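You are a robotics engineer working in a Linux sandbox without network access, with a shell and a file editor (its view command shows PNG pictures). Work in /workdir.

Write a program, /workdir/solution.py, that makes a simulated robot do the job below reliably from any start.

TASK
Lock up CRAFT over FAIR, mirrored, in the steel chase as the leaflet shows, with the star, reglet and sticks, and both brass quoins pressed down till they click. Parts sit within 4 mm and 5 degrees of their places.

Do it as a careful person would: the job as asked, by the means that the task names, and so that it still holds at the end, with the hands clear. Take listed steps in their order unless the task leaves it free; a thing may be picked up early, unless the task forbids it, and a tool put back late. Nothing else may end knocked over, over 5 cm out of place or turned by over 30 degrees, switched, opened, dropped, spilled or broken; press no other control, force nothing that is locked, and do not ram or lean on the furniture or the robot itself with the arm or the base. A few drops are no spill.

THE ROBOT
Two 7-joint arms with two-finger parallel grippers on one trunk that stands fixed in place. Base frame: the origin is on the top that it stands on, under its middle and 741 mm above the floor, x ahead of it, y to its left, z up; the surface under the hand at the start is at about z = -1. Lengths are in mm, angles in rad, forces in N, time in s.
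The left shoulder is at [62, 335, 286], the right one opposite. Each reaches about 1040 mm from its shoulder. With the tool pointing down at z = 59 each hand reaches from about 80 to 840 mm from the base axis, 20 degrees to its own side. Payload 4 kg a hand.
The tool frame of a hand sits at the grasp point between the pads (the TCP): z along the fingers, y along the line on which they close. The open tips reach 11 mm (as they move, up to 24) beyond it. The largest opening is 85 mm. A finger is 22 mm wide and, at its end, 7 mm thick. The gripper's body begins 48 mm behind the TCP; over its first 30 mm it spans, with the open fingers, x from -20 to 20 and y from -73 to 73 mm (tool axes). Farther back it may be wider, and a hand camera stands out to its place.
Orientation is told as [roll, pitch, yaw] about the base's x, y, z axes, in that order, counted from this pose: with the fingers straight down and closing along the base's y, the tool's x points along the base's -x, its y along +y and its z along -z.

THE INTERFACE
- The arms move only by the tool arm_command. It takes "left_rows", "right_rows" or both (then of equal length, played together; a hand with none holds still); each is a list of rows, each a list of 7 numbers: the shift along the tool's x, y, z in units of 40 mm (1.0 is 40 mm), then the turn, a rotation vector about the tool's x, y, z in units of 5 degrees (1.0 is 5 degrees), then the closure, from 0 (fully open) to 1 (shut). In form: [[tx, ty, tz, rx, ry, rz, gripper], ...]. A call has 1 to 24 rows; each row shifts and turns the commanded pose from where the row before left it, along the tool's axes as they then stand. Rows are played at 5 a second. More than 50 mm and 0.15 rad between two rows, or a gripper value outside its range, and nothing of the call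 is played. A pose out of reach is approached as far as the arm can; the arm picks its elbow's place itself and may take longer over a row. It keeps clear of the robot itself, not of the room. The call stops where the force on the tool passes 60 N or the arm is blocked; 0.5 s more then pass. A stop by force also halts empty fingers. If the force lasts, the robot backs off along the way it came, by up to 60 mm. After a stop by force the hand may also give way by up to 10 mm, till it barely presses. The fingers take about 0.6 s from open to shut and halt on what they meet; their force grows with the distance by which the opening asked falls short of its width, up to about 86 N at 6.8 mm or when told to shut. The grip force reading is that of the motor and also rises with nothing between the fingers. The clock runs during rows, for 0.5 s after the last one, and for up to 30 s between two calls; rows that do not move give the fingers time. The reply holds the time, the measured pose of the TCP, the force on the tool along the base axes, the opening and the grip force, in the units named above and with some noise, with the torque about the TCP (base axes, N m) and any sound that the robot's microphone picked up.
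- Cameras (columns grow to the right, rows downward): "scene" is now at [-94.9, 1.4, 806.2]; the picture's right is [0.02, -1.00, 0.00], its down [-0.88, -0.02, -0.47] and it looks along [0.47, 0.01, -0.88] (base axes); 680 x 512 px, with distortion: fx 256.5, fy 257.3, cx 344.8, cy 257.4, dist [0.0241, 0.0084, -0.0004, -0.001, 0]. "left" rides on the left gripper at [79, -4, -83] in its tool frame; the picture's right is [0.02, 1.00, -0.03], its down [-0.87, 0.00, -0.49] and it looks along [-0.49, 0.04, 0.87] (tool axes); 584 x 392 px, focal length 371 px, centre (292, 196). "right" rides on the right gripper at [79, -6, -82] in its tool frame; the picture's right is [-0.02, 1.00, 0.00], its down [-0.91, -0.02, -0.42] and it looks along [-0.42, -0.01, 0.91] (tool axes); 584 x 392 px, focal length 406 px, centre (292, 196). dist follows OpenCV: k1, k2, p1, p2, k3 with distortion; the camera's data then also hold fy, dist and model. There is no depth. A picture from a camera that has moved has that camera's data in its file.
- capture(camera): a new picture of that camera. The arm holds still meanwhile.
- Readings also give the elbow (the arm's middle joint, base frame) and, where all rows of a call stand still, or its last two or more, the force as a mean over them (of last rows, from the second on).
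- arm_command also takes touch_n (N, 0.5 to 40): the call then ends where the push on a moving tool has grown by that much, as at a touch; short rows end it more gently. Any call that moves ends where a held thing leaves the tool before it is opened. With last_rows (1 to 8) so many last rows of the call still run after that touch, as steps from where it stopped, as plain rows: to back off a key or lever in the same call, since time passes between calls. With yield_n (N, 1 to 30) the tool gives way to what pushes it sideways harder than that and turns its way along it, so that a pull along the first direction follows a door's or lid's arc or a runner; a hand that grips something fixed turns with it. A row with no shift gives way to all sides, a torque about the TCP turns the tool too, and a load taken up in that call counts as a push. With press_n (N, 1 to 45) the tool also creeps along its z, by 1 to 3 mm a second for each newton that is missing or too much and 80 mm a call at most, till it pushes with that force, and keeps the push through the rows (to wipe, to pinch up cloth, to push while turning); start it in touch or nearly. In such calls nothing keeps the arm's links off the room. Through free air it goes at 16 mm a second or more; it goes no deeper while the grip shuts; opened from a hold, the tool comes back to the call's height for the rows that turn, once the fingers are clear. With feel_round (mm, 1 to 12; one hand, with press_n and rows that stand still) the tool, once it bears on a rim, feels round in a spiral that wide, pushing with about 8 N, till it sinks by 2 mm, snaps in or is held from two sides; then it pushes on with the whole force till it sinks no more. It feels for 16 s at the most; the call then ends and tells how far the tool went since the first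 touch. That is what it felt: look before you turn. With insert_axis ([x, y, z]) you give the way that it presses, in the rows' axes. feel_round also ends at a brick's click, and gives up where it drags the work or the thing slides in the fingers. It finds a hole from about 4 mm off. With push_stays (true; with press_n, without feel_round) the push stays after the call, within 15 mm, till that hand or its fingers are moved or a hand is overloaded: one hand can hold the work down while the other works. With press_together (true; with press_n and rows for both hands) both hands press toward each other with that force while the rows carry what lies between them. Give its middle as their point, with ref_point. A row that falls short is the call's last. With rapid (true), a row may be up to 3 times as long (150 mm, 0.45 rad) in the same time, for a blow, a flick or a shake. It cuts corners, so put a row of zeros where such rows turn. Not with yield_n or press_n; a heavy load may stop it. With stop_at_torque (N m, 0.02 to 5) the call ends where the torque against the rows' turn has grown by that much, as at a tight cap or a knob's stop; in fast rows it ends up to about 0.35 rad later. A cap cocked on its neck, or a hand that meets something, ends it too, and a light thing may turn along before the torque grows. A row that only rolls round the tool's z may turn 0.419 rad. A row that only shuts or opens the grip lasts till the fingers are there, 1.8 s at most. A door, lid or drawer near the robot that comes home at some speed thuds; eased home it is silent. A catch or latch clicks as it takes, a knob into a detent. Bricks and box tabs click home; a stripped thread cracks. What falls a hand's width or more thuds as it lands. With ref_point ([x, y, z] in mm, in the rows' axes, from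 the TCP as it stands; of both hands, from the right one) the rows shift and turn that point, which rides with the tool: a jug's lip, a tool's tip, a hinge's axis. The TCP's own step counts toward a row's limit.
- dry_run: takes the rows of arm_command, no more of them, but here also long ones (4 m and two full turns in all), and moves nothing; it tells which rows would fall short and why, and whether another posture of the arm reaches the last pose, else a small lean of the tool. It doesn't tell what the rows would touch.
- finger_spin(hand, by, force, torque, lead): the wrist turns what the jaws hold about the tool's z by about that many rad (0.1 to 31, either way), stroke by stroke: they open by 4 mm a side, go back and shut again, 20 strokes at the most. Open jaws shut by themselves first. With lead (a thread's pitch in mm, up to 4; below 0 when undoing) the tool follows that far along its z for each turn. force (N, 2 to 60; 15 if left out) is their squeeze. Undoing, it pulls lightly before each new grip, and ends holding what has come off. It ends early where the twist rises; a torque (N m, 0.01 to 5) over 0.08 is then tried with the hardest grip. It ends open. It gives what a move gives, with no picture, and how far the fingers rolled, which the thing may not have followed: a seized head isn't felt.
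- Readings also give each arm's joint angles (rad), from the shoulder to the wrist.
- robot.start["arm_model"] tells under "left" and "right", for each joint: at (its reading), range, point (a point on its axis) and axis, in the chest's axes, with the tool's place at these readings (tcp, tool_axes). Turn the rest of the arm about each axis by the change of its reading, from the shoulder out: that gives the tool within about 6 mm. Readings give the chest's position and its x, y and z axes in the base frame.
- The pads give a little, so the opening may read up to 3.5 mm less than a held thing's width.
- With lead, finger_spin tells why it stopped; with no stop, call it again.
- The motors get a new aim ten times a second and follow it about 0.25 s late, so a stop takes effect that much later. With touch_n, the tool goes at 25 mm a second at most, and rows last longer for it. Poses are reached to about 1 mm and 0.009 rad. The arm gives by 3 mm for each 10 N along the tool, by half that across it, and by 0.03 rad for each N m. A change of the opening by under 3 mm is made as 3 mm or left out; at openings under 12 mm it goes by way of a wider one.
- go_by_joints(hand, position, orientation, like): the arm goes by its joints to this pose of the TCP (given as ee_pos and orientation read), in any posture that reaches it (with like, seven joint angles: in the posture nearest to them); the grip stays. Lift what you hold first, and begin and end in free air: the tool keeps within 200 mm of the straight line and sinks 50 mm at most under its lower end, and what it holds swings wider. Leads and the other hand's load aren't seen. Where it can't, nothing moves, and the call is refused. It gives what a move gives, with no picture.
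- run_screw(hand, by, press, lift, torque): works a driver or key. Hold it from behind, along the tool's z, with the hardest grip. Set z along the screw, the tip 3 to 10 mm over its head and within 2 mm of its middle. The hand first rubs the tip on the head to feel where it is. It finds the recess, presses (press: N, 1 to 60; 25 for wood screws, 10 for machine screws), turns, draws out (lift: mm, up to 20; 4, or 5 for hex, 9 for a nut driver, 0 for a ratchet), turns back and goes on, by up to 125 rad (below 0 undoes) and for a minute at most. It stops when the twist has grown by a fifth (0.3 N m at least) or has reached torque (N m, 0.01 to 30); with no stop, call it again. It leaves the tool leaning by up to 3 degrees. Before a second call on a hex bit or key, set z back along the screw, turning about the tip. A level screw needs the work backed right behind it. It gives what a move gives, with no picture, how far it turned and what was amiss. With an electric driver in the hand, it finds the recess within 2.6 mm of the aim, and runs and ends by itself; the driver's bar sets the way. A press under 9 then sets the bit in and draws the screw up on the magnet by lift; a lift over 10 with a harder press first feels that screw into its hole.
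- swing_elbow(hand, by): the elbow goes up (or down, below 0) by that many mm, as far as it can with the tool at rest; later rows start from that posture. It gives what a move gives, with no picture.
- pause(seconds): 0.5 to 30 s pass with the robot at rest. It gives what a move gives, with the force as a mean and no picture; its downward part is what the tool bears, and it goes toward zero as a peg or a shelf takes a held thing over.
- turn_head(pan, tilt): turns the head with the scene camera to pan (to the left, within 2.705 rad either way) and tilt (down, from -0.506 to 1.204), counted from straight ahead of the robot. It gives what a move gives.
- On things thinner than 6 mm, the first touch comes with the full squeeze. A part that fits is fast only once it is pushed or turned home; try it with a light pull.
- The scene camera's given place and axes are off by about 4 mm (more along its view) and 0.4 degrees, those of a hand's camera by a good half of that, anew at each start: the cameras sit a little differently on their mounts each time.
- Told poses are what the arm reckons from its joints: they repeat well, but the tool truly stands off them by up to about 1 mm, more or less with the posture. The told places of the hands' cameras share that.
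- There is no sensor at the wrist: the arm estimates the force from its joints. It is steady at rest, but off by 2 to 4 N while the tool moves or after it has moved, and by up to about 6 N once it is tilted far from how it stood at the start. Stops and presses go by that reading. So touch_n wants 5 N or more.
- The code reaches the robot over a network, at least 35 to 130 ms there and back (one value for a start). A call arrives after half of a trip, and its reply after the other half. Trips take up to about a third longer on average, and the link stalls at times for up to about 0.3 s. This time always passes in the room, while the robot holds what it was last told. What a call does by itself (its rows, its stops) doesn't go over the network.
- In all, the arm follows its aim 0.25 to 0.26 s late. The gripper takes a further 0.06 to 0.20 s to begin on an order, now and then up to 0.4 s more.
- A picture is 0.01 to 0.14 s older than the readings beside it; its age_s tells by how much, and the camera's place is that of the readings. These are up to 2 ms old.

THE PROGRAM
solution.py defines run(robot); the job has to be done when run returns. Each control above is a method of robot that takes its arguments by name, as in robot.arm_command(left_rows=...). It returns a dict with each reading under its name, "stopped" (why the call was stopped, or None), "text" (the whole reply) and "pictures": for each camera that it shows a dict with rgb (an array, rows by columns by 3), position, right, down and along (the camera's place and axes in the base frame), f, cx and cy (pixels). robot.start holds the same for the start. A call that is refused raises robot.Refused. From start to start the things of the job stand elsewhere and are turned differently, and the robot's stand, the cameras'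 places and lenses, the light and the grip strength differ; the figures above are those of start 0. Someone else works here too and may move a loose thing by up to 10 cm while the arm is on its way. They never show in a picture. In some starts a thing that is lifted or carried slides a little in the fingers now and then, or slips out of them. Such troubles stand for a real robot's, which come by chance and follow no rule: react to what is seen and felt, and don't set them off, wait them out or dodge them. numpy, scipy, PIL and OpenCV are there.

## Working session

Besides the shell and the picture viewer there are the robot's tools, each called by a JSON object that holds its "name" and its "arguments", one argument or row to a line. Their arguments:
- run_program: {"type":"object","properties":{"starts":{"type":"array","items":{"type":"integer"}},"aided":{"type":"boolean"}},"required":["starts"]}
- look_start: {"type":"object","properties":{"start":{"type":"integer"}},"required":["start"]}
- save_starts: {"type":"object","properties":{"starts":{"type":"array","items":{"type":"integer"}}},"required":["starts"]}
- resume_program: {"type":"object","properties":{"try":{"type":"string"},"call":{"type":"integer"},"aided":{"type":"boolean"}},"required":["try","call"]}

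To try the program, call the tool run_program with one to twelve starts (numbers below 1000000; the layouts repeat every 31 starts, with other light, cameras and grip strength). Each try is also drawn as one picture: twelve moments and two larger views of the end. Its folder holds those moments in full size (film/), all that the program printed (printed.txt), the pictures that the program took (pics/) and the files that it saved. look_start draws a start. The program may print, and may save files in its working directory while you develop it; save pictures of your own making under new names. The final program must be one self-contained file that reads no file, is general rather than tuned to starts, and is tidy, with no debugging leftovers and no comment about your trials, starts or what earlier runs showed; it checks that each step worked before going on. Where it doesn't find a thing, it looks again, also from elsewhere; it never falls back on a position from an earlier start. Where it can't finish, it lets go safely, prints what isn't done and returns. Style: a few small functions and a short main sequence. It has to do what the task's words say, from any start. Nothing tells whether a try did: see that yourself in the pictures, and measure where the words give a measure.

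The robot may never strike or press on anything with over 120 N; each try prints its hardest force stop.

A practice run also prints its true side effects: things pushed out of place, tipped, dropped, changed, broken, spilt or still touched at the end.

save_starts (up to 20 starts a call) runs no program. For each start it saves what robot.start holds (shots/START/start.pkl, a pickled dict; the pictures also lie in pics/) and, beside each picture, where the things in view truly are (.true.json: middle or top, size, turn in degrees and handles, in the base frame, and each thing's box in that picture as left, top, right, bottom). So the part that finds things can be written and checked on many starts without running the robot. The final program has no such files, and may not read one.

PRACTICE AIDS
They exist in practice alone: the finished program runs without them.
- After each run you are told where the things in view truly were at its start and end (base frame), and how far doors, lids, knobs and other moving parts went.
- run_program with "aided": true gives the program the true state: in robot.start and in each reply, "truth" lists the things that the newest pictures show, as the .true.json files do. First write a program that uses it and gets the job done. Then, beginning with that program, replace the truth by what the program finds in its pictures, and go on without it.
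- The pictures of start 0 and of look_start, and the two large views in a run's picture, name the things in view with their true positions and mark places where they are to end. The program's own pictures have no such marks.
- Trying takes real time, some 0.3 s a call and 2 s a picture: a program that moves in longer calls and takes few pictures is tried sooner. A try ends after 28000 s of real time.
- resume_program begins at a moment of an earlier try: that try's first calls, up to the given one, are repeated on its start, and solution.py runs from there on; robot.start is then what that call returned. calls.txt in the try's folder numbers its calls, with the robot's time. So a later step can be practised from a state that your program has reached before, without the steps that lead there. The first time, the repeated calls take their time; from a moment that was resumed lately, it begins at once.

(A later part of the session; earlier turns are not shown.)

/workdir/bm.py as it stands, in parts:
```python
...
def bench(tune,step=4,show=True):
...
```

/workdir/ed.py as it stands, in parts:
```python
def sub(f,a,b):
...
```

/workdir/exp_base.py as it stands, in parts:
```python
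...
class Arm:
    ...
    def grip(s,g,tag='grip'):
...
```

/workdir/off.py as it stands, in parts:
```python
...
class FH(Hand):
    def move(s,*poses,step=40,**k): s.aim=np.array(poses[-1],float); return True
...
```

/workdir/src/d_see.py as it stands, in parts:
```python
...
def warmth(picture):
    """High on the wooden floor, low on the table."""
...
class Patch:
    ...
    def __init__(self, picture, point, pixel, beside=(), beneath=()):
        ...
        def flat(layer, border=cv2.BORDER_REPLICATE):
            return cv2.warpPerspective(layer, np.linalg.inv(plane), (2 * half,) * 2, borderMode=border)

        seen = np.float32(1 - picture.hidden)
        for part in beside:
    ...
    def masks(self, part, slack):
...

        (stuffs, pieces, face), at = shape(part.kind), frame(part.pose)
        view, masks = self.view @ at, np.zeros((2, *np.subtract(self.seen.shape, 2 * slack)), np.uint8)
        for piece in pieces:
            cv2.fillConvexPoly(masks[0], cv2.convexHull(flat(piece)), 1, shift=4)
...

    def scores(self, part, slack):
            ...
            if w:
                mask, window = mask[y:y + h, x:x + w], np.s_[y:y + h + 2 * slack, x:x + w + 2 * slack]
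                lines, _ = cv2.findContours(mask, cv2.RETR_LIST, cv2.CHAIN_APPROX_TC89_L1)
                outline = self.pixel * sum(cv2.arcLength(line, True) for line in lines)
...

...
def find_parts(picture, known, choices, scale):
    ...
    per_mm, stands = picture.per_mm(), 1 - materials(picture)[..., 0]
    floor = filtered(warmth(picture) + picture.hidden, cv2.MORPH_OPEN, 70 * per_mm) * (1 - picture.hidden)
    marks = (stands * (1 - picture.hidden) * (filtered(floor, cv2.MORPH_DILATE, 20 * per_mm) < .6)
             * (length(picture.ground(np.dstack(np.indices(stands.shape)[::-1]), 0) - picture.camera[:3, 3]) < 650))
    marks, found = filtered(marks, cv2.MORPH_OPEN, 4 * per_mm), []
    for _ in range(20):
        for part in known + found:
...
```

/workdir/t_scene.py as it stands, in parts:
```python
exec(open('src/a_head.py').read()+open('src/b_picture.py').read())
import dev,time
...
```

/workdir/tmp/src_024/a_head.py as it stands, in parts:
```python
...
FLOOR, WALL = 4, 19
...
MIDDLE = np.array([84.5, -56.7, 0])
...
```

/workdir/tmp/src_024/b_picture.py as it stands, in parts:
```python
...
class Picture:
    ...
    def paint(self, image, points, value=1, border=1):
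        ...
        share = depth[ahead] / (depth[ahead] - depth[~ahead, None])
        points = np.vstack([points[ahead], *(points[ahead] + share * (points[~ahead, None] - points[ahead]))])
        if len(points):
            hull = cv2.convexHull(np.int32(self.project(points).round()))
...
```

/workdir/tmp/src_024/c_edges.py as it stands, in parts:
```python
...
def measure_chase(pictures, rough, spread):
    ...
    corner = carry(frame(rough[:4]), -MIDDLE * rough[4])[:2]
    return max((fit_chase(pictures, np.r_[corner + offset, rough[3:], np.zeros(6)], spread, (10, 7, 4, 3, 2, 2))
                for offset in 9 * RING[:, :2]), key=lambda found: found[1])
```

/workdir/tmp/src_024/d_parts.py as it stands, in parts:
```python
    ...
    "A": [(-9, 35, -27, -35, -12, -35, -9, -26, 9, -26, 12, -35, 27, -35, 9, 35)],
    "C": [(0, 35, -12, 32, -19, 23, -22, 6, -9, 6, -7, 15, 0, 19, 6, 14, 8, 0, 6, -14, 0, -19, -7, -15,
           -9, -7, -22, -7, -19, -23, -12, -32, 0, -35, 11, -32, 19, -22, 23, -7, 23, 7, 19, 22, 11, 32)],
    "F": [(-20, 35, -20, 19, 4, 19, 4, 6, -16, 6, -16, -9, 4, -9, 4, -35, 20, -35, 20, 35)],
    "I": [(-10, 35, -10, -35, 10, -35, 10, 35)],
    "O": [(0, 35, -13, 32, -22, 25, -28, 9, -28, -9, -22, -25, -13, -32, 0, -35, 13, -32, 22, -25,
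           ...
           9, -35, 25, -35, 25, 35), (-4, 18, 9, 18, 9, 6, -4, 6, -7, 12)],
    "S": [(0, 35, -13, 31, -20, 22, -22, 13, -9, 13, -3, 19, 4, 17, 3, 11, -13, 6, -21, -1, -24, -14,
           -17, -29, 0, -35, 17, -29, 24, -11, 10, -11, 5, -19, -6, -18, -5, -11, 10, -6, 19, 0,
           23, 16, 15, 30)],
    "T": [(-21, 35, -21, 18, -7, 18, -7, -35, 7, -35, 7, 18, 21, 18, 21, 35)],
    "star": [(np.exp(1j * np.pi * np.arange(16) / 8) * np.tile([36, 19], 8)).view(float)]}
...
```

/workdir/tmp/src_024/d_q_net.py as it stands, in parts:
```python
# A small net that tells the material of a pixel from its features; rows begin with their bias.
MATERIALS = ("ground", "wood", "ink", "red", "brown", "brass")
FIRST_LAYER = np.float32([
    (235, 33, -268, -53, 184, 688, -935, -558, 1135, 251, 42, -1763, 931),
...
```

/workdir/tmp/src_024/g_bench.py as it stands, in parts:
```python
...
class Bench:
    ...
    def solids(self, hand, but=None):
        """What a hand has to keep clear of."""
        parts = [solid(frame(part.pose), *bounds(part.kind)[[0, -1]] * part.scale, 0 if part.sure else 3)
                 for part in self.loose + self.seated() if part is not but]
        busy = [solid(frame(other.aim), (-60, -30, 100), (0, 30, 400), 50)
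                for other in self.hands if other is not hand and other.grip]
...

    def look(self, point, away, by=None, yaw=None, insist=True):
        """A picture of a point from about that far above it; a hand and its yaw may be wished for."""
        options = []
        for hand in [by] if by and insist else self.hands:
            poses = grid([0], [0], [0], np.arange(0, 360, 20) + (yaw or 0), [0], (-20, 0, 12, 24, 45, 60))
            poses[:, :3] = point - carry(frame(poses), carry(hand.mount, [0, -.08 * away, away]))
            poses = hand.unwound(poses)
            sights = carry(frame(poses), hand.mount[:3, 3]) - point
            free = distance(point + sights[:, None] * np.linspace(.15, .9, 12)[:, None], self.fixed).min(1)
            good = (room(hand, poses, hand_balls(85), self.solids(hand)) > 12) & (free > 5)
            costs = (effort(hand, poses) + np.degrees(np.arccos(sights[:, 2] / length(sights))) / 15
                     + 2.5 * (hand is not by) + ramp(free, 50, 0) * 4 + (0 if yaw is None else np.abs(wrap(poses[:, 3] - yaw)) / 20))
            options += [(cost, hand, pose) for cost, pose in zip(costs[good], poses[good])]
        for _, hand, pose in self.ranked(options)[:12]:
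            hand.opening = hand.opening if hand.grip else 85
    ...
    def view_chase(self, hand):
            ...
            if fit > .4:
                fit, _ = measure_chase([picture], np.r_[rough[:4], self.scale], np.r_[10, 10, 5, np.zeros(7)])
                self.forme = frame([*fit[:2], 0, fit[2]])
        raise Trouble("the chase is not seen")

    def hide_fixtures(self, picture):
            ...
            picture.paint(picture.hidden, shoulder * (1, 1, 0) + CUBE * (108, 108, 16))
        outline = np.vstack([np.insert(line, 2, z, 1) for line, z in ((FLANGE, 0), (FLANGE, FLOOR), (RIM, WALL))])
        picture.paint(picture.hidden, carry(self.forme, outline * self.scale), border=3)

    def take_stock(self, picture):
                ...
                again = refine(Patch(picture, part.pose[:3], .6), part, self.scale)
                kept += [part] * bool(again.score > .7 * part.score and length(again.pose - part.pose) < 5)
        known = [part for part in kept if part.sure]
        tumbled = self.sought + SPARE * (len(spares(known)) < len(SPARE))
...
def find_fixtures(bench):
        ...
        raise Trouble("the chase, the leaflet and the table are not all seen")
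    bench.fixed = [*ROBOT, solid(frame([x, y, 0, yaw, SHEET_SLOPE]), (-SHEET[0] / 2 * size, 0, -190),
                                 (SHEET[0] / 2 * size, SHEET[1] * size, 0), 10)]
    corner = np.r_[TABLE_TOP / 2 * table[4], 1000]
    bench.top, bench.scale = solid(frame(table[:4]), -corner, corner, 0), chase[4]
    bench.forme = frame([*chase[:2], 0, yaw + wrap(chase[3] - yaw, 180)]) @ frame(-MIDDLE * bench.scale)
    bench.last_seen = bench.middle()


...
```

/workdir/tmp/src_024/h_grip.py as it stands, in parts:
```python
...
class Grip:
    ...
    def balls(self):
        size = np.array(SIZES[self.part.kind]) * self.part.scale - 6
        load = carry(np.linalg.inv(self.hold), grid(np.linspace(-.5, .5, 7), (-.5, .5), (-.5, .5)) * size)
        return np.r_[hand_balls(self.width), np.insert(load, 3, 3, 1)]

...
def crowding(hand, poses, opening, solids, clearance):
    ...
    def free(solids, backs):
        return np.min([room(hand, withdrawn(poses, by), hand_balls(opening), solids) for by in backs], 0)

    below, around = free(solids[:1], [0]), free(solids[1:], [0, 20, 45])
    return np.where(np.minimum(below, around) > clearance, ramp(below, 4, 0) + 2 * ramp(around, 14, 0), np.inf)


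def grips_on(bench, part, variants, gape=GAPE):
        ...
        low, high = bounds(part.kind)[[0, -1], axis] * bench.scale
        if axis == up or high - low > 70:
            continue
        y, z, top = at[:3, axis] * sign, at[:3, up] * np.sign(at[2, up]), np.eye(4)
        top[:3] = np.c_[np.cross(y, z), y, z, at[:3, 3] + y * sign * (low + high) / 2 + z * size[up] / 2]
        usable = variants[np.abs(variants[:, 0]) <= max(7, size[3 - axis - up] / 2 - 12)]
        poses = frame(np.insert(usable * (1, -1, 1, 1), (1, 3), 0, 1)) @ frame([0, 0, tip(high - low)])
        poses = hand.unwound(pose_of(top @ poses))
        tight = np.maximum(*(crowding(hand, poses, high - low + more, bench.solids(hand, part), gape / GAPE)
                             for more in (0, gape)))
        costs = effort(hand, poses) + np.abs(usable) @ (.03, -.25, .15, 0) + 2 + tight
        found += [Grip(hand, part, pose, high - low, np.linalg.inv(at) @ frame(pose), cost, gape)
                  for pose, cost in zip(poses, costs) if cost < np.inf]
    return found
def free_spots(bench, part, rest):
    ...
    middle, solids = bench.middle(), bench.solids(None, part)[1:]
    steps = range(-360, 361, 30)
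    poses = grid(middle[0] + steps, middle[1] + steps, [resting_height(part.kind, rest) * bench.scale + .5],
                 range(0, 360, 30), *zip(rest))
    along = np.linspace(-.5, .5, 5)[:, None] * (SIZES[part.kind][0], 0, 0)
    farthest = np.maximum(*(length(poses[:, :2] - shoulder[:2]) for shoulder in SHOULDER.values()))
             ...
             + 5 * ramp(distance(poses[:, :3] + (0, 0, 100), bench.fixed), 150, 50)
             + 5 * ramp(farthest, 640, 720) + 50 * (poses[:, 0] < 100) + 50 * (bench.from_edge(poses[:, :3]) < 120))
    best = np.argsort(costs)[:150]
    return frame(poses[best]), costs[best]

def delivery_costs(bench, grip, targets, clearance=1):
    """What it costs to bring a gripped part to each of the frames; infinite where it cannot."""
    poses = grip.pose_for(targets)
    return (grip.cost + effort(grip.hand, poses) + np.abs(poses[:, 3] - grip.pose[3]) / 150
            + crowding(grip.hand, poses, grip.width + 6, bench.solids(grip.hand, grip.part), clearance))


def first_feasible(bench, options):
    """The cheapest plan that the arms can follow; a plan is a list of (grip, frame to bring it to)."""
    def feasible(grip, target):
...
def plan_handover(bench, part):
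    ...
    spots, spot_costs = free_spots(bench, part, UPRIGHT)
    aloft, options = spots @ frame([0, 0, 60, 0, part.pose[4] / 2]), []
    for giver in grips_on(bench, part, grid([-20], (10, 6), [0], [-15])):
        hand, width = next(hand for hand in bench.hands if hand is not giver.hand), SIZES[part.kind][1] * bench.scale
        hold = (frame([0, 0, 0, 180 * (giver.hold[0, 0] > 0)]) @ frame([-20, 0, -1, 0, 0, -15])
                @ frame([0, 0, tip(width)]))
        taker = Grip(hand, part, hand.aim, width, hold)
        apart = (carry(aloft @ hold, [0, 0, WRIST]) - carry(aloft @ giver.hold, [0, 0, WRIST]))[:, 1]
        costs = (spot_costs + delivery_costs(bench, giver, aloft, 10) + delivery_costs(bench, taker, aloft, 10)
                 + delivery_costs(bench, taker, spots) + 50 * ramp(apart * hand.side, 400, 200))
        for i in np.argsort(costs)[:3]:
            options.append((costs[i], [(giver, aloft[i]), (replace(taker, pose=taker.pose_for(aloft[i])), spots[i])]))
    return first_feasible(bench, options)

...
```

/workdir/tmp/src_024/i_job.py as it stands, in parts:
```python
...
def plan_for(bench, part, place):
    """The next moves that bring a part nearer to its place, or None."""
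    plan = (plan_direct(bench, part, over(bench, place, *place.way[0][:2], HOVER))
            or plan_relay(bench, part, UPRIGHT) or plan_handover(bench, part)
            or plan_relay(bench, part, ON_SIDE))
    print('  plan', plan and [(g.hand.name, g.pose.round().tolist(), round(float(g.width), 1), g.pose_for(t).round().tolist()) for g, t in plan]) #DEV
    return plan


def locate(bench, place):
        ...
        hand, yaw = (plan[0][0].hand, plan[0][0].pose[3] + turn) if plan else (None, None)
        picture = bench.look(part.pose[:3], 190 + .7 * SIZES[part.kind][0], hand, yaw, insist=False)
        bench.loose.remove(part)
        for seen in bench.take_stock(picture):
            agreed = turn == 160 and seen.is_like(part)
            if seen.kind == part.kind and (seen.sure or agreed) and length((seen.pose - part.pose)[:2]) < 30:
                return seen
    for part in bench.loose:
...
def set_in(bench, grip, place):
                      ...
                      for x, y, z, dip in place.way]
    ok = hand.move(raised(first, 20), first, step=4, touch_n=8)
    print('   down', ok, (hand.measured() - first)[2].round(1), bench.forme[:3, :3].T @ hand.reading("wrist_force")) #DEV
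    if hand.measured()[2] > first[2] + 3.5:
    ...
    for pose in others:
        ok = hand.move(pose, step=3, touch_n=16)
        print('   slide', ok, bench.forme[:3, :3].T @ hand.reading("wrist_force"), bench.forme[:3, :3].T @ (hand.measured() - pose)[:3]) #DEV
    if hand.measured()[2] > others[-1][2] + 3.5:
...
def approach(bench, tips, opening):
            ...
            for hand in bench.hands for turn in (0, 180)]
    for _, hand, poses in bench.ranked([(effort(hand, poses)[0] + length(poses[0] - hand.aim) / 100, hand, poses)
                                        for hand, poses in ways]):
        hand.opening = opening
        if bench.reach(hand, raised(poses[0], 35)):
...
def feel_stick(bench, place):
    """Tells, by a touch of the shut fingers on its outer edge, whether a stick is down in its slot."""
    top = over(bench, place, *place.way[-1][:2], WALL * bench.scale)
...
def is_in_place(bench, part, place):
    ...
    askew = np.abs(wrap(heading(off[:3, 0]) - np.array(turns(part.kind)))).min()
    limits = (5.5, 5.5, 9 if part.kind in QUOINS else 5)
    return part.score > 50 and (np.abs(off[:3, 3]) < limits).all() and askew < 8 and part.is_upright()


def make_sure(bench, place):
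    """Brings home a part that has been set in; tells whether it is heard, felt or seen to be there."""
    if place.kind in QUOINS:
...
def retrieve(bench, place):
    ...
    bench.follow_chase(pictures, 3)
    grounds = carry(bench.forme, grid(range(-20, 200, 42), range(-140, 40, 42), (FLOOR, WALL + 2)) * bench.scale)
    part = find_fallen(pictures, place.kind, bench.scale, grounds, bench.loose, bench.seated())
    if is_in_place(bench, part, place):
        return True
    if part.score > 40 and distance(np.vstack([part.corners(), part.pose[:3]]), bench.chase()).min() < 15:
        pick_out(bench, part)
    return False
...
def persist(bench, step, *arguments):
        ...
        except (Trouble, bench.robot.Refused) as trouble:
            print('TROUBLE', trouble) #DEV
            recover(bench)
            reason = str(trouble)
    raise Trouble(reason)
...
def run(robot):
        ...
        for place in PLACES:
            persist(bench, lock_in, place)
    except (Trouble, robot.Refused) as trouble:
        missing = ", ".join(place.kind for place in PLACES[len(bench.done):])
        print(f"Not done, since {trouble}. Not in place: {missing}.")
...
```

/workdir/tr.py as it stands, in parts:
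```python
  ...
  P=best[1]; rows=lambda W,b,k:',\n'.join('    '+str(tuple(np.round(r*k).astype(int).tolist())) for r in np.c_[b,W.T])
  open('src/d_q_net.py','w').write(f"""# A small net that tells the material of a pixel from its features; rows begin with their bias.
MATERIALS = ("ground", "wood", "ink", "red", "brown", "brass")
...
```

```bash
cd /workdir && cat > tidy1.py <<'EOF'
from ed import sub
sub('b_picture.py', """        points = np.vstack([points[ahead], *(points[ahead] + share * (points[~ahead, None] - points[ahead]))])
""", """        crossings = points[ahead] + share * (points[~ahead, None] - points[ahead])
        points = np.vstack([points[ahead], *crossings])
""")
sub('c_edges.py', """    return max((fit_chase(pictures, np.r_[corner + offset, rough[3:], np.zeros(6)], spread, (10, 7, 4, 3, 2, 2))
                for offset in 9 * RING[:, :2]), key=lambda found: found[1])
""", """    guesses = [np.r_[corner + offset, rough[3:], np.zeros(6)] for offset in 9 * RING[:, :2]]
    return max((fit_chase(pictures, guess, spread, (10, 7, 4, 3, 2, 2)) for guess in guesses),
               key=lambda found: found[1])
""")
sub('d_parts.py', """    "C": [(0, 35, -12, 32, -19, 23, -22, 6, -9, 6, -7, 15, 0, 19, 6, 14, 8, 0, 6, -14, 0, -19, -7, -15,
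           -9, -7, -22, -7, -19, -23, -12, -32, 0, -35, 11, -32, 19, -22, 23, -7, 23, 7, 19, 22, 11, 32)],
""", """    "C": [(0, 35, -12, 32, -19, 23, -22, 6, -9, 6, -7, 15, 0, 19, 6, 14, 8, 0, 6, -14, 0, -19,
           -7, -15, -9, -7, -22, -7, -19, -23, -12, -32, 0, -35, 11, -32, 19, -22, 23, -7, 23, 7,
           19, 22, 11, 32)],
""")
sub('d_parts.py', """    "S": [(0, 35, -13, 31, -20, 22, -22, 13, -9, 13, -3, 19, 4, 17, 3, 11, -13, 6, -21, -1, -24, -14,
           -17, -29, 0, -35, 17, -29, 24, -11, 10, -11, 5, -19, -6, -18, -5, -11, 10, -6, 19, 0,
           23, 16, 15, 30)],
""", """    "S": [(0, 35, -13, 31, -20, 22, -22, 13, -9, 13, -3, 19, 4, 17, 3, 11, -13, 6, -21, -1,
           -24, -14, -17, -29, 0, -35, 17, -29, 24, -11, 10, -11, 5, -19, -6, -18, -5, -11, 10, -6,
           19, 0, 23, 16, 15, 30)],
""")
sub('d_q_net.py', """# A small net that tells the material of a pixel from its features; rows begin with their bias.
MATERIALS = ("ground", "wood", "ink", "red", "brown", "brass")
""", """# A small net that tells from a pixel's features whether it shows ground, wood, ink, red, brown
# or brass; rows begin with their bias.
""")
sub('d_see.py', """            return cv2.warpPerspective(layer, np.linalg.inv(plane), (2 * half,) * 2, borderMode=border)
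""", """            return cv2.warpPerspective(layer, np.linalg.inv(plane), (2 * half,) * 2,
                                       borderMode=border)
""")
sub('d_see.py', """        view, masks = self.view @ at, np.zeros((2, *np.subtract(self.seen.shape, 2 * slack)), np.uint8)
""", """        view = self.view @ at
        masks = np.zeros((2, *np.subtract(self.seen.shape, 2 * slack)), np.uint8)
""")
sub('d_see.py', """                mask, window = mask[y:y + h, x:x + w], np.s_[y:y + h + 2 * slack, x:x + w + 2 * slack]
""", """                mask = mask[y:y + h, x:x + w]
                window = np.s_[y:y + h + 2 * slack, x:x + w + 2 * slack]
""")
sub('d_see.py', """    floor = filtered(warmth(picture) + picture.hidden, cv2.MORPH_OPEN, 70 * per_mm) * (1 - picture.hidden)
    marks = (stands * (1 - picture.hidden) * (filtered(floor, cv2.MORPH_DILATE, 20 * per_mm) < .6)
             * (length(picture.ground(np.dstack(np.indices(stands.shape)[::-1]), 0) - picture.camera[:3, 3]) < 650))
    marks, found = filtered(marks, cv2.MORPH_OPEN, 4 * per_mm), []
""", """    seen, pixels = 1 - picture.hidden, np.dstack(np.indices(stands.shape)[::-1])
    floor = filtered(warmth(picture) + picture.hidden, cv2.MORPH_OPEN, 70 * per_mm) * seen
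    table = filtered(floor, cv2.MORPH_DILATE, 20 * per_mm) < .6
    near = length(picture.ground(pixels, 0) - picture.camera[:3, 3]) < 650
    marks, found = filtered(stands * seen * table * near, cv2.MORPH_OPEN, 4 * per_mm), []
""")
sub('g_bench.py', """        parts = [solid(frame(part.pose), *bounds(part.kind)[[0, -1]] * part.scale, 0 if part.sure else 3)
                 for part""", """        parts = [solid(frame(part.pose), *bounds(part.kind)[[0, -1]] * part.scale,
                       0 if part.sure else 3)
                 for part""")
sub('g_bench.py', '''    def look(self, point, away, by=None, yaw=None, insist=True):
        """A picture of a point from about that far above it; a hand and its yaw may be wished for."""
        options = []
        for hand in [by] if by and insist else self.hands:
            poses = grid([0], [0], [0], np.arange(0, 360, 20) + (yaw or 0), [0], (-20, 0, 12, 24, 45, 60))
            poses[:, :3] = point - carry(frame(poses), carry(hand.mount, [0, -.08 * away, away]))
            poses = hand.unwound(poses)
            sights = carry(frame(poses), hand.mount[:3, 3]) - point
            free = distance(point + sights[:, None] * np.linspace(.15, .9, 12)[:, None], self.fixed).min(1)
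            good = (room(hand, poses, hand_balls(85), self.solids(hand)) > 12) & (free > 5)
            costs = (effort(hand, poses) + np.degrees(np.arccos(sights[:, 2] / length(sights))) / 15
                     + 2.5 * (hand is not by) + ramp(free, 50, 0) * 4 + (0 if yaw is None else np.abs(wrap(poses[:, 3] - yaw)) / 20))
            options += [(cost, hand, pose) for cost, pose in zip(costs[good], poses[good])]
''', '''    def viewpoints(self, hand, point, away, yaw):
        """Costs and poses with a free sight of a point; those right above it are the cheapest."""
        yaws = np.arange(0, 360, 20) + (yaw or 0)
        poses = grid([0], [0], [0], yaws, [0], (-20, 0, 12, 24, 45, 60))
        poses[:, :3] = point - carry(frame(poses), carry(hand.mount, [0, -.08 * away, away]))
        poses = hand.unwound(poses)
        sights = carry(frame(poses), hand.mount[:3, 3]) - point
        lines = point + sights[:, None] * np.linspace(.15, .9, 12)[:, None]
        free = distance(lines, self.fixed).min(1)
        good = (room(hand, poses, hand_balls(85), self.solids(hand)) > 12) & (free > 5)
        turned = 0 if yaw is None else np.abs(wrap(poses[:, 3] - yaw))
        costs = (effort(hand, poses) + np.degrees(np.arccos(sights[:, 2] / length(sights))) / 15
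                 + ramp(free, 50, 0) * 4 + turned / 20)
        return zip(costs[good], poses[good])

    def look(self, point, away, by=None, yaw=None, insist=True):
        """A picture of a point from that far away; a hand and its yaw may be wished for."""
        options = [(cost + 2.5 * (hand is not by), hand, pose)
                   for hand in ([by] if by and insist else self.hands)
                   for cost, pose in self.viewpoints(hand, point, away, yaw)]
''')
sub('g_bench.py', """                fit, _ = measure_chase([picture], np.r_[rough[:4], self.scale], np.r_[10, 10, 5, np.zeros(7)])
""", """                fit, _ = measure_chase([picture], np.r_[rough[:4], self.scale],
                                       np.r_[10, 10, 5, np.zeros(7)])
""")
sub('g_bench.py', """        outline = np.vstack([np.insert(line, 2, z, 1) for line, z in ((FLANGE, 0), (FLANGE, FLOOR), (RIM, WALL))])
""", """        outline = np.vstack([np.insert(line, 2, z, 1)
                             for line, z in ((FLANGE, 0), (FLANGE, FLOOR), (RIM, WALL))])
""")
sub('g_bench.py', """                kept += [part] * bool(again.score > .7 * part.score and length(again.pose - part.pose) < 5)
""", """                if again.score > .7 * part.score and length(again.pose - part.pose) < 5:
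                    kept.append(part)
""")
sub('g_bench.py', """    bench.fixed = [*ROBOT, solid(frame([x, y, 0, yaw, SHEET_SLOPE]), (-SHEET[0] / 2 * size, 0, -190),
                                 (SHEET[0] / 2 * size, SHEET[1] * size, 0), 10)]
    corner = np.r_[TABLE_TOP / 2 * table[4], 1000]
    bench.top, bench.scale = solid(frame(table[:4]), -corner, corner, 0), chase[4]
    bench.forme = frame([*chase[:2], 0, yaw + wrap(chase[3] - yaw, 180)]) @ frame(-MIDDLE * bench.scale)
    bench.last_seen = bench.middle()
""", """    leaflet = solid(frame([x, y, 0, yaw, SHEET_SLOPE]), (-SHEET[0] / 2 * size, 0, -190),
                    (SHEET[0] / 2 * size, SHEET[1] * size, 0), 10)
    corner = np.r_[TABLE_TOP / 2 * table[4], 1000]
    bench.fixed, bench.top = [*ROBOT, leaflet], solid(frame(table[:4]), -corner, corner, 0)
    # The head of the chase is the long side that faces the leaflet.
    centred = frame([*chase[:2], 0, yaw + wrap(chase[3] - yaw, 180)])
    bench.forme, bench.scale = centred @ frame(-MIDDLE * chase[4]), chase[4]
    bench.last_seen = bench.middle()
""")
sub('h_grip.py', """        load = carry(np.linalg.inv(self.hold), grid(np.linspace(-.5, .5, 7), (-.5, .5), (-.5, .5)) * size)
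""", """        points = grid(np.linspace(-.5, .5, 7), (-.5, .5), (-.5, .5)) * size
        load = carry(np.linalg.inv(self.hold), points)
""")
sub('h_grip.py', """        return np.min([room(hand, withdrawn(poses, by), hand_balls(opening), solids) for by in backs], 0)

    below, around = free(solids[:1], [0]), free(solids[1:], [0, 20, 45])
    return np.where(np.minimum(below, around) > clearance, ramp(below, 4, 0) + 2 * ramp(around, 14, 0), np.inf)
""", """        return np.min([room(hand, withdrawn(poses, by), balls, solids) for by in backs], 0)

    balls = hand_balls(opening)
    below, around = free(solids[:1], [0]), free(solids[1:], [0, 20, 45])
    costs = ramp(below, 4, 0) + 2 * ramp(around, 14, 0)
    return np.where(np.minimum(below, around) > clearance, costs, np.inf)
""")
sub('h_grip.py', """        if axis == up or high - low > 70:
            continue
        y, z, top = at[:3, axis] * sign, at[:3, up] * np.sign(at[2, up]), np.eye(4)
        top[:3] = np.c_[np.cross(y, z), y, z, at[:3, 3] + y * sign * (low + high) / 2 + z * size[up] / 2]
        usable = variants[np.abs(variants[:, 0]) <= max(7, size[3 - axis - up] / 2 - 12)]
        poses = frame(np.insert(usable * (1, -1, 1, 1), (1, 3), 0, 1)) @ frame([0, 0, tip(high - low)])
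        poses = hand.unwound(pose_of(top @ poses))
        tight = np.maximum(*(crowding(hand, poses, high - low + more, bench.solids(hand, part), gape / GAPE)
                             for more in (0, gape)))
        costs = effort(hand, poses) + np.abs(usable) @ (.03, -.25, .15, 0) + 2 + tight
        found += [Grip(hand, part, pose, high - low, np.linalg.inv(at) @ frame(pose), cost, gape)
""", """        width, solids = high - low, bench.solids(hand, part)
        if axis == up or width > 70:
            continue
        y, z, top = at[:3, axis] * sign, at[:3, up] * np.sign(at[2, up]), np.eye(4)
        middle = at[:3, 3] + y * sign * (low + high) / 2
        top[:3] = np.c_[np.cross(y, z), y, z, middle + z * size[up] / 2]
        usable = variants[np.abs(variants[:, 0]) <= max(7, size[3 - axis - up] / 2 - 12)]
        tips = frame(np.insert(usable * (1, -1, 1, 1), (1, 3), 0, 1))
        poses = hand.unwound(pose_of(top @ tips @ frame([0, 0, tip(width)])))
        tight = np.maximum(*(crowding(hand, poses, width + more, solids, gape / GAPE)
                             for more in (0, gape)))
        costs = effort(hand, poses) + np.abs(usable) @ (.03, -.25, .15, 0) + 2 + tight
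        found += [Grip(hand, part, pose, width, np.linalg.inv(at) @ frame(pose), cost, gape)
""")
sub('h_grip.py', """    steps = range(-360, 361, 30)
    poses = grid(middle[0] + steps, middle[1] + steps, [resting_height(part.kind, rest) * bench.scale + .5],
                 range(0, 360, 30), *zip(rest))
""", """    steps, height = range(-360, 361, 30), resting_height(part.kind, rest) * bench.scale + .5
    poses = grid(middle[0] + steps, middle[1] + steps, [height], range(0, 360, 30), *zip(rest))
""")
sub('h_grip.py', """             + 5 * ramp(farthest, 640, 720) + 50 * (poses[:, 0] < 100) + 50 * (bench.from_edge(poses[:, :3]) < 120))
""", """             + 5 * ramp(farthest, 640, 720)
             + 50 * (poses[:, 0] < 100) + 50 * (bench.from_edge(poses[:, :3]) < 120))
""")
sub('h_grip.py', """    poses = grip.pose_for(targets)
    return (grip.cost + effort(grip.hand, poses) + np.abs(poses[:, 3] - grip.pose[3]) / 150
            + crowding(grip.hand, poses, grip.width + 6, bench.solids(grip.hand, grip.part), clearance))
""", """    poses, solids = grip.pose_for(targets), bench.solids(grip.hand, grip.part)
    return (grip.cost + effort(grip.hand, poses) + np.abs(poses[:, 3] - grip.pose[3]) / 150
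            + crowding(grip.hand, poses, grip.width + 6, solids, clearance))
""")
sub('h_grip.py', '''"""The cheapest plan that the arms can follow; a plan is a list of (grip, frame to bring it to)."""''',
 '''"""The cheapest plan that the arms can follow; a plan lists grips with their target frames."""''')
sub('h_grip.py', """    aloft, options = spots @ frame([0, 0, 60, 0, part.pose[4] / 2]), []
    for giver in grips_on(bench, part, grid([-20], (10, 6), [0], [-15])):
        hand, width = next(hand for hand in bench.hands if hand is not giver.hand), SIZES[part.kind][1] * bench.scale
""", """    aloft, options = spots @ frame([0, 0, 60, 0, part.pose[4] / 2]), []
    width, wrist = SIZES[part.kind][1] * bench.scale, [0, 0, WRIST]
    for giver in grips_on(bench, part, grid([-20], (10, 6), [0], [-15])):
        hand = next(hand for hand in bench.hands if hand is not giver.hand)
""")
sub('h_grip.py', """        apart = (carry(aloft @ hold, [0, 0, WRIST]) - carry(aloft @ giver.hold, [0, 0, WRIST]))[:, 1]
        costs = (spot_costs + delivery_costs(bench, giver, aloft, 10) + delivery_costs(bench, taker, aloft, 10)
                 + delivery_costs(bench, taker, spots) + 50 * ramp(apart * hand.side, 400, 200))
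        for i in np.argsort(costs)[:3]:
            options.append((costs[i], [(giver, aloft[i]), (replace(taker, pose=taker.pose_for(aloft[i])), spots[i])]))
""", """        apart = (carry(aloft @ hold, wrist) - carry(aloft @ giver.hold, wrist))[:, 1]
        costs = (spot_costs + delivery_costs(bench, giver, aloft, 10)
                 + delivery_costs(bench, taker, aloft, 10) + delivery_costs(bench, taker, spots)
                 + 50 * ramp(apart * hand.side, 400, 200))
        for i in np.argsort(costs)[:3]:
            second = replace(taker, pose=taker.pose_for(aloft[i]))
            options.append((costs[i], [(giver, aloft[i]), (second, spots[i])]))
""")
sub('i_job.py', """    plan = (plan_direct(bench, part, over(bench, place, *place.way[0][:2], HOVER))
            or plan_relay(bench, part, UPRIGHT) or plan_handover(bench, part)
            or plan_relay(bench, part, ON_SIDE))
    print('  plan', plan and [(g.hand.name, g.pose.round().tolist(), round(float(g.width), 1), g.pose_for(t).round().tolist()) for g, t in plan]) #DEV
    return plan
""", """    return (plan_direct(bench, part, over(bench, place, *place.way[0][:2], HOVER))
            or plan_relay(bench, part, UPRIGHT) or plan_handover(bench, part)
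            or plan_relay(bench, part, ON_SIDE))
""")
sub('i_job.py', """        picture = bench.look(part.pose[:3], 190 + .7 * SIZES[part.kind][0], hand, yaw, insist=False)
""", """        picture = bench.look(part.pose[:3], 190 + .7 * SIZES[part.kind][0], hand, yaw, insist=False)
""")
sub('i_job.py', """            agreed = turn == 160 and seen.is_like(part)
            if seen.kind == part.kind and (seen.sure or agreed) and length((seen.pose - part.pose)[:2]) < 30:
""", """            certain = seen.sure or turn == 160 and seen.is_like(part)
            if certain and seen.kind == part.kind and length((seen.pose - part.pose)[:2]) < 30:
""")
sub('i_job.py', """    ok = hand.move(raised(first, 20), first, step=4, touch_n=8)
    print('   down', ok, """, """    hand.move(raised(first, 20), first, step=4, touch_n=8)
    print('   down', """)
sub('i_job.py', """        ok = hand.move(pose, step=3, touch_n=16)
        print('   slide', ok, """, """        hand.move(pose, step=3, touch_n=16)
        print('   slide', """)
sub('i_job.py', """    for _, hand, poses in bench.ranked([(effort(hand, poses)[0] + length(poses[0] - hand.aim) / 100, hand, poses)
                                        for hand, poses in ways]):
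""", """    options = [(effort(hand, poses)[0] + length(poses[0] - hand.aim) / 100, hand, poses)
               for hand, poses in ways]
    for _, hand, poses in bench.ranked(options):
""")
sub('i_job.py', '''"""Tells, by a touch of the shut fingers on its outer edge, whether a stick is down in its slot."""''',
 '''"""Touches a stick's outer edge with the shut fingers; tells whether it is down in its slot."""''')
sub('i_job.py', """    limits = (5.5, 5.5, 9 if part.kind in QUOINS else 5)
    return part.score > 50 and (np.abs(off[:3, 3]) < limits).all() and askew < 8 and part.is_upright()
""", """    near = (np.abs(off[:3, 3]) < (5.5, 5.5, 9 if part.kind in QUOINS else 5)).all()
    return part.score > 50 and near and askew < 8 and part.is_upright()
""")
sub('i_job.py', '''"""Brings home a part that has been set in; tells whether it is heard, felt or seen to be there."""''',
 '''"""Brings home a part that has been set in; tells whether it is heard, felt or seen there."""''')
sub('i_job.py', """    grounds = carry(bench.forme, grid(range(-20, 200, 42), range(-140, 40, 42), (FLOOR, WALL + 2)) * bench.scale)
    part = find_fallen(pictures, place.kind, bench.scale, grounds, bench.loose, bench.seated())
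    if is_in_place(bench, part, place):
        return True
    if part.score > 40 and distance(np.vstack([part.corners(), part.pose[:3]]), bench.chase()).min() < 15:
""", """    spots = grid(range(-20, 200, 42), range(-140, 40, 42), (FLOOR, WALL + 2))
    grounds = carry(bench.forme, spots * bench.scale)
    part = find_fallen(pictures, place.kind, bench.scale, grounds, bench.loose, bench.seated())
    if is_in_place(bench, part, place):
        return True
    gap = distance(np.vstack([part.corners(), part.pose[:3]]), bench.chase()).min()
    if part.score > 40 and gap < 15:
""")
sub('i_job.py', """            print('TROUBLE', trouble) #DEV
            recover(bench)
""", """            print(f"A step has failed: {trouble}.")
            recover(bench)
""")
sub('i_job.py', """            persist(bench, lock_in, place)
    except""", """            persist(bench, lock_in, place)
        print("The forme is locked up: both quoins have clicked.")
    except""")
EOF
python3 tidy1.py && grep -n "" src/[a-i]_*.py | grep -v "#DEV" | awk -F: '{l=$0; sub(/^[^:]*:[^:]*:/,"",l); if(length(l)>100) print $0}'; grep -n MATERIALS *.py src/*.py | head; cat off.py | head -60
```

```text
src/h_grip.py:206:    variants = grid((0, -7, 7, -20, 20, -45, 45), (1.5, 2, 2.5, 4, 6, 8), [0], (0, -15, 15, -30, 30))
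src/i_job.py:165:    """Presses a quoin with the shut fingers, harder each time; tells whether it has clicked home."""
solution.py:378:MATERIALS = ("ground", "wood", "ink", "red", "brown", "brass")
tidy1.py:26:MATERIALS = ("ground", "wood", "ink", "red", "brown", "brass")
tr.py:24:MATERIALS = ("ground", "wood", "ink", "red", "brown", "brass")
"""offline planner test over the layouts"""
import os; os.environ['OPENBLAS_NUM_THREADS']='1'
import rl
from mkset import *
class FH(Hand):
    def move(s,*poses,step=40,**k): s.aim=np.array(poses[-1],float); return True
    def trust_reading(s,x): pass
    def can_follow(s,p): return True
    def contorted(s): return False
    def capture(s): return s
    def holds(s): return s.grip is not None
    def reading(s,w): return s.opening+SQUEEZE if w=='finger_gap' else Hand.reading(s,w)
def mk(s):
    L=LAY[s]; r=type('R',(),dict(start=dev.start(s),Refused=KeyError))(); b=Bench(r); b.hands=[FH(r,n) for n in SHOULDER]
    for h in b.hands: h.aim=h.home.copy()
    b.forme,b.scale,b.fixed=L['forme'],L['k'],L['fixed']; b.top=solid(b.in_forme(*MIDDLE),(-675,-400,-999),(675,400,999),0)
    for t in L['parts']:
        rest=ON_SIDE if t['tilt'] else UPRIGHT; yaw=t['yaw']
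        for e in SET:
            if e['start']%31==s and e['truth']:
                for q in e['parts']:
                    if q['kind']==t['kind'] and length(q['pose'][:2]-t['xy'])<12: yaw,rest=q['pose'][3],tuple(q['pose'][4:])
        b.loose.append(Part(t['kind'],np.array([*t['xy'],resting_height(t['kind'],rest)*L['k'],yaw+SPIN*b.dice.random(),*rest]),L['k'],100,True))
    return b
SET=pickle.load(open('tmp/set.pkl','rb')); SPIN=float(os.environ.get('SPIN',0))
rl.print=lambda *a:None
def sim(s):
    b=mk(s); out=[]; t0=time.time()
    for pl in PLACES:
        o=''
        try:
            for _ in range(4):
                ps=[p for p in b.loose if p.kind==pl.kind]
                if not ps: o='?'; break
                part=min(ps,key=lambda p:length(p.pose[:3]-b.middle())); plan=plan_for(b,part,pl)
                if not plan: raise Trouble(f'unreach {part.pose.round()}')
                h=b.look(part.pose[:3],190+.7*SIZES[part.kind][0],plan[0][0].hand,plan[0][0].pose[3],False)
                v=carry(frame(h.aim),h.mount[:3,3])-part.pose[:3]; a=np.degrees(np.arccos(v[2]/length(v))); o+=('x' if h is not plan[0][0].hand else '')+(f'({a:.0f})' if a>22 else '')
                plan=plan_for(b,part,pl)
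                if not plan: raise Trouble(f'unreach2 {part.pose.round()}')
                g,t=plan[0]; g.width=max(g.width,9); take(b,g,3)
                for g2,t2 in plan[1:]: carry_to(b,g,t); take(b,g2,3); let_go(g.hand,10); b.park(g.hand); g,t=g2,t2; o+='H'
                if t[2,3]>HOVER-1: carry_to(b,g,t); let_go(g.hand,3); b.look(b.middle(),280,g.hand); break
                lay_down(b,g,t); o+='r'
        except Trouble as e:
            o+=' FAIL '+str(e)
            for h in b.hands: h.aim=h.home.copy(); h.grip=None
            b.loose=[p for p in b.loose if p is not part]
        if o: out.append(f'{pl.kind}:{o}')
    return f"{s} {time.time()-t0:.0f}s "+', '.join(out)
if __name__=='__main__':
    with Pool(2) as pool:
        for x in pool.imap(sim,[int(a) for a in sys.argv[1:]] or range(31)): print(x,flush=True)
```

```bash
cd /workdir && cat > tidy2.py <<'EOF'
from ed import sub
sub('h_grip.py', """    variants = grid((0, -7, 7, -20, 20, -45, 45), (1.5, 2, 2.5, 4, 6, 8), [0], (0, -15, 15, -30, 30))
""", """    shifts, bites = (0, -7, 7, -20, 20, -45, 45), (1.5, 2, 2.5, 4, 6, 8)
    variants = grid(shifts, bites, [0], (0, -15, 15, -30, 30))
""")
sub('i_job.py', '''"""Presses a quoin with the shut fingers, harder each time; tells whether it has clicked home."""''',
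 '''"""Presses a quoin ever harder with the shut fingers; tells whether it has clicked home."""''')
EOF
python3 tidy2.py
cat > final.sh <<'EOF'
cd /workdir; cat src/[a-i]_*.py | grep -v '#DEV' | python3 -c "import sys; sys.stdout.write(sys.stdin.read().rstrip()+'\n')" > solution.py; python3 -c "import solution"; wc solution.py
EOF
sh final.sh
cat > lint.py <<'EOF'
import ast,re,builtins,symtable
s=open('solution.py').read(); t=ast.parse(s)
names=[]
for n in ast.walk(t):
    if isinstance(n,(ast.FunctionDef,ast.ClassDef)): names.append(n.name)
for n in t.body:
    if isinstance(n,ast.Assign):
        names+=[x.id for tt in n.targets for x in ast.walk(tt) if isinstance(x,ast.Name)]
    if isinstance(n,(ast.Import,ast.ImportFrom)): names+=[(a.asname or a.name) for a in n.names]
for n in names:
    if len(re.findall(r'\b'+n+r'\b',s))<2 and not n.startswith('__'): print('unused',n)
# unused locals / undefined globals
g={x.get_name() for x in symtable.symtable(s,'s','exec').get_symbols() if x.is_assigned() or x.is_imported()}
def walk(tb):
    for x in tb.get_symbols():
        if x.is_global() and x.get_name() not in g and not hasattr(builtins,x.get_name()): print('undefined',tb.get_name(),x.get_name())
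    for c in tb.get_children(): walk(c)
walk(symtable.symtable(s,'s','exec'))
for f in ast.walk(t):
    if isinstance(f,ast.FunctionDef):
        st={n.id for n in ast.walk(f) if isinstance(n,ast.Name) and isinstance(n.ctx,ast.Store)}|{a.arg for a in f.args.args}
        ld={n.id for n in ast.walk(f) if isinstance(n,ast.Name) and isinstance(n.ctx,ast.Load)}
        for n in st-ld-{'_','self'}: print('unused local',f.name,n)
attrs={n.attr for n in ast.walk(t) if isinstance(n,ast.Attribute) and isinstance(n.ctx,ast.Store)}-{n.attr for n in ast.walk(t) if isinstance(n,ast.Attribute) and isinstance(n.ctx,ast.Load)}
print('attrs never read',attrs)
print('long',[i+1 for i,l in enumerate(s.split('\n')) if len(l)>100], 'triple blank', '\n\n\n\n' in s)
print([l for l in s.split('\n') if 'print(' in l or 'open(' in l])
print(sorted([(f.end_lineno-f.lineno+1,f.name) for f in ast.walk(t) if isinstance(f,ast.FunctionDef)])[-8:])
EOF
python3 lint.py; grep -n "#" solution.py | cut -c1-120; head -12 rl.py
```

```text
 1605  9694 76381 solution.py
attrs never read set()
long [] triple blank False
['            print(f"A step has failed: {trouble}.")', '        print("The forme is locked up: both quoins have clicked.")', '        print(f"Not done, since {trouble}. Not in place: {missing}.")']
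[(22, 'grips_on'), (23, '__init__'), (23, 'find_parts'), (23, 'fit_chase'), (23, 'locate'), (23, 'search'), (24, 'calibrate'), (32, 'route')]
29:# The leaflet's sheet, and its drawings, titles and border as (x, y, width, height, darkness).
38:# How far the fingers reach down a part, open beyond its width and shut below it.
40:# How high a part is held over its place, and how wide a berth things are given on the way.
49:# ---------------------------------------------------------------- geometry
106:# ---------------------------------------------------------------- pictures
167:# ---------------------------------------------------------------- seeing the chase and the leaflet
279:# ---------------------------------------------------------------- parts
283:# The bodies, whose middles are the parts' origins; faces and ribs stand on top of them.
289:# The outlines of the raised, mirrored faces, as x, y, x, y and so on in half millimetres.
380:# A small net that tells from a pixel's features whether it shows ground, wood, ink, red, brown
381:# or brass; rows begin with their bias.
404:# ---------------------------------------------------------------- seeing parts
555:        # An upright stick with its shadow can pass for one that lies on its side.
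628:# ---------------------------------------------------------------- hands
772:# ---------------------------------------------------------------- planning
867:# ---------------------------------------------------------------- the bench
1082:    # The head of the chase is the long side that faces the leaflet.
1114:# ---------------------------------------------------------------- gripping
1328:# ---------------------------------------------------------------- the job
1350:# A stick slides in over the rim, packs the type and backs off. Sticks and quoins dip one end
1351:# into their slot, find its wall with that end and level out.
import glob, pickle, os, sys, time
import dev
from mont import mont
for _f in sorted(glob.glob('/workdir/src/[a-i]_*.py')): exec(compile(open(_f).read(),_f,'exec'))
np.set_printoptions(suppress=True, precision=2, linewidth=200)
def mask_fingers(picture,gap):
    y, z = gap / 2, -tip(gap)
    pad = [(y, z), (y + 7, z), (y + 14, z + 7), (y + 14, z + 45), (y, z + 45)]
    links = [(y, z + 40), (y + 34, z + 38), (70, 62), (10, 62)]
    for side, (outline, half) in itertools.product((-1, 1), ((pad, 11), (links, 17))):
        corners = [(x, side * y, z) for y, z in outline for x in (-half, half)]
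        picture.paint(picture.hidden, carry(picture.hand, corners), border=7)
```

```bash
cd /workdir && sh final.sh && python3 lint.py && rm -rf tmp/src_025 && cp -r src tmp/src_025 && time python3 off.py
```

```text
 1605  9694 76381 solution.py
attrs never read set()
long [] triple blank False
['            print(f"A step has failed: {trouble}.")', '        print("The forme is locked up: both quoins have clicked.")', '        print(f"Not done, since {trouble}. Not in place: {missing}.")']
[(22, 'grips_on'), (23, '__init__'), (23, 'find_parts'), (23, 'fit_chase'), (23, 'locate'), (23, 'search'), (24, 'calibrate'), (32, 'route')]
0 5s F:(25), A:(25), short quoin:r, long quoin:Hr
1 8s short quoin:rr, long quoin:(40)Hr
2 14s T:(39)r, A:r, F:r, short quoin:r, long quoin:Hr
3 8s R:(37)r, short quoin:r, long quoin:Hr
4 11s reglet:r, R:(26)r, short quoin:rr, long quoin:(40)Hr
5 8s R:r, I:(26), short quoin:r, long quoin:Hr
6 8s R:(38)r, long stick:r, short quoin:r, long quoin:(42)Hr
7 10s T:(25), A:(25), R:(45)r, A:(25), short stick:(37), short quoin:(25)r, long quoin:Hr
8 5s A:?, long stick:x, short quoin:r, long quoin:Hr
9 10s R:(43)r(23), F:(43)r, short quoin:r, long quoin:Hr
10 7s short quoin:rr, long quoin:Hr
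11 10s R:(39)r, reglet:(26)r, R:?, short quoin:r, long quoin:Hr
12 15s star:(36)r, I:(26)r(26), short quoin:rrr, long quoin:(36)Hr
13 10s star:(37)r, R:(39)r, short quoin:r, long quoin:Hr
14 5s R:(25), R:(25), A:x, short quoin:r, long quoin:Hr
15 7s R:(46)r, short quoin:(46)r, long quoin:(24)Hr
16 10s F:r, C:x(43)r, F:?, short quoin:(43)r(23), long quoin:Hr
17 5s reglet:x, short stick:?, short quoin:r, long quoin:Hr
18 14s R:(44)r, reglet:r, R:r, short stick:(24)r, short quoin:r
19 10s A:r, A:r, short quoin:r, long quoin:Hr
20 10s F:r, I:r, short quoin:r, long quoin:Hr
21 7s A:(23)r, short quoin:r, long quoin:(39)Hr
22 5s short stick:(38)r, short quoin:r(23), long quoin:Hr
23 10s F:r, I:(38)r, A:?, short quoin:r, long quoin:Hr
24 8s T:r, short quoin:r, long quoin:Hr
25 11s R:(39)r, F:(37), short quoin:rrr, long quoin:Hr
26 5s I:x(41), short quoin:r, long quoin:Hr
27 10s reglet:(26), R:(26)r, F:?, short stick:(25), short quoin:rr, long quoin:Hr
28 7s R:(40)r, short quoin:r, long quoin:Hr
29 8s short stick:(24)r, short quoin:r(24), long quoin:rHr
30 8s A:(37)r, short stick:(25), short quoin:r, long quoin:Hr
real	2m13.893s
user	4m23.839s
sys	0m0.293s
```

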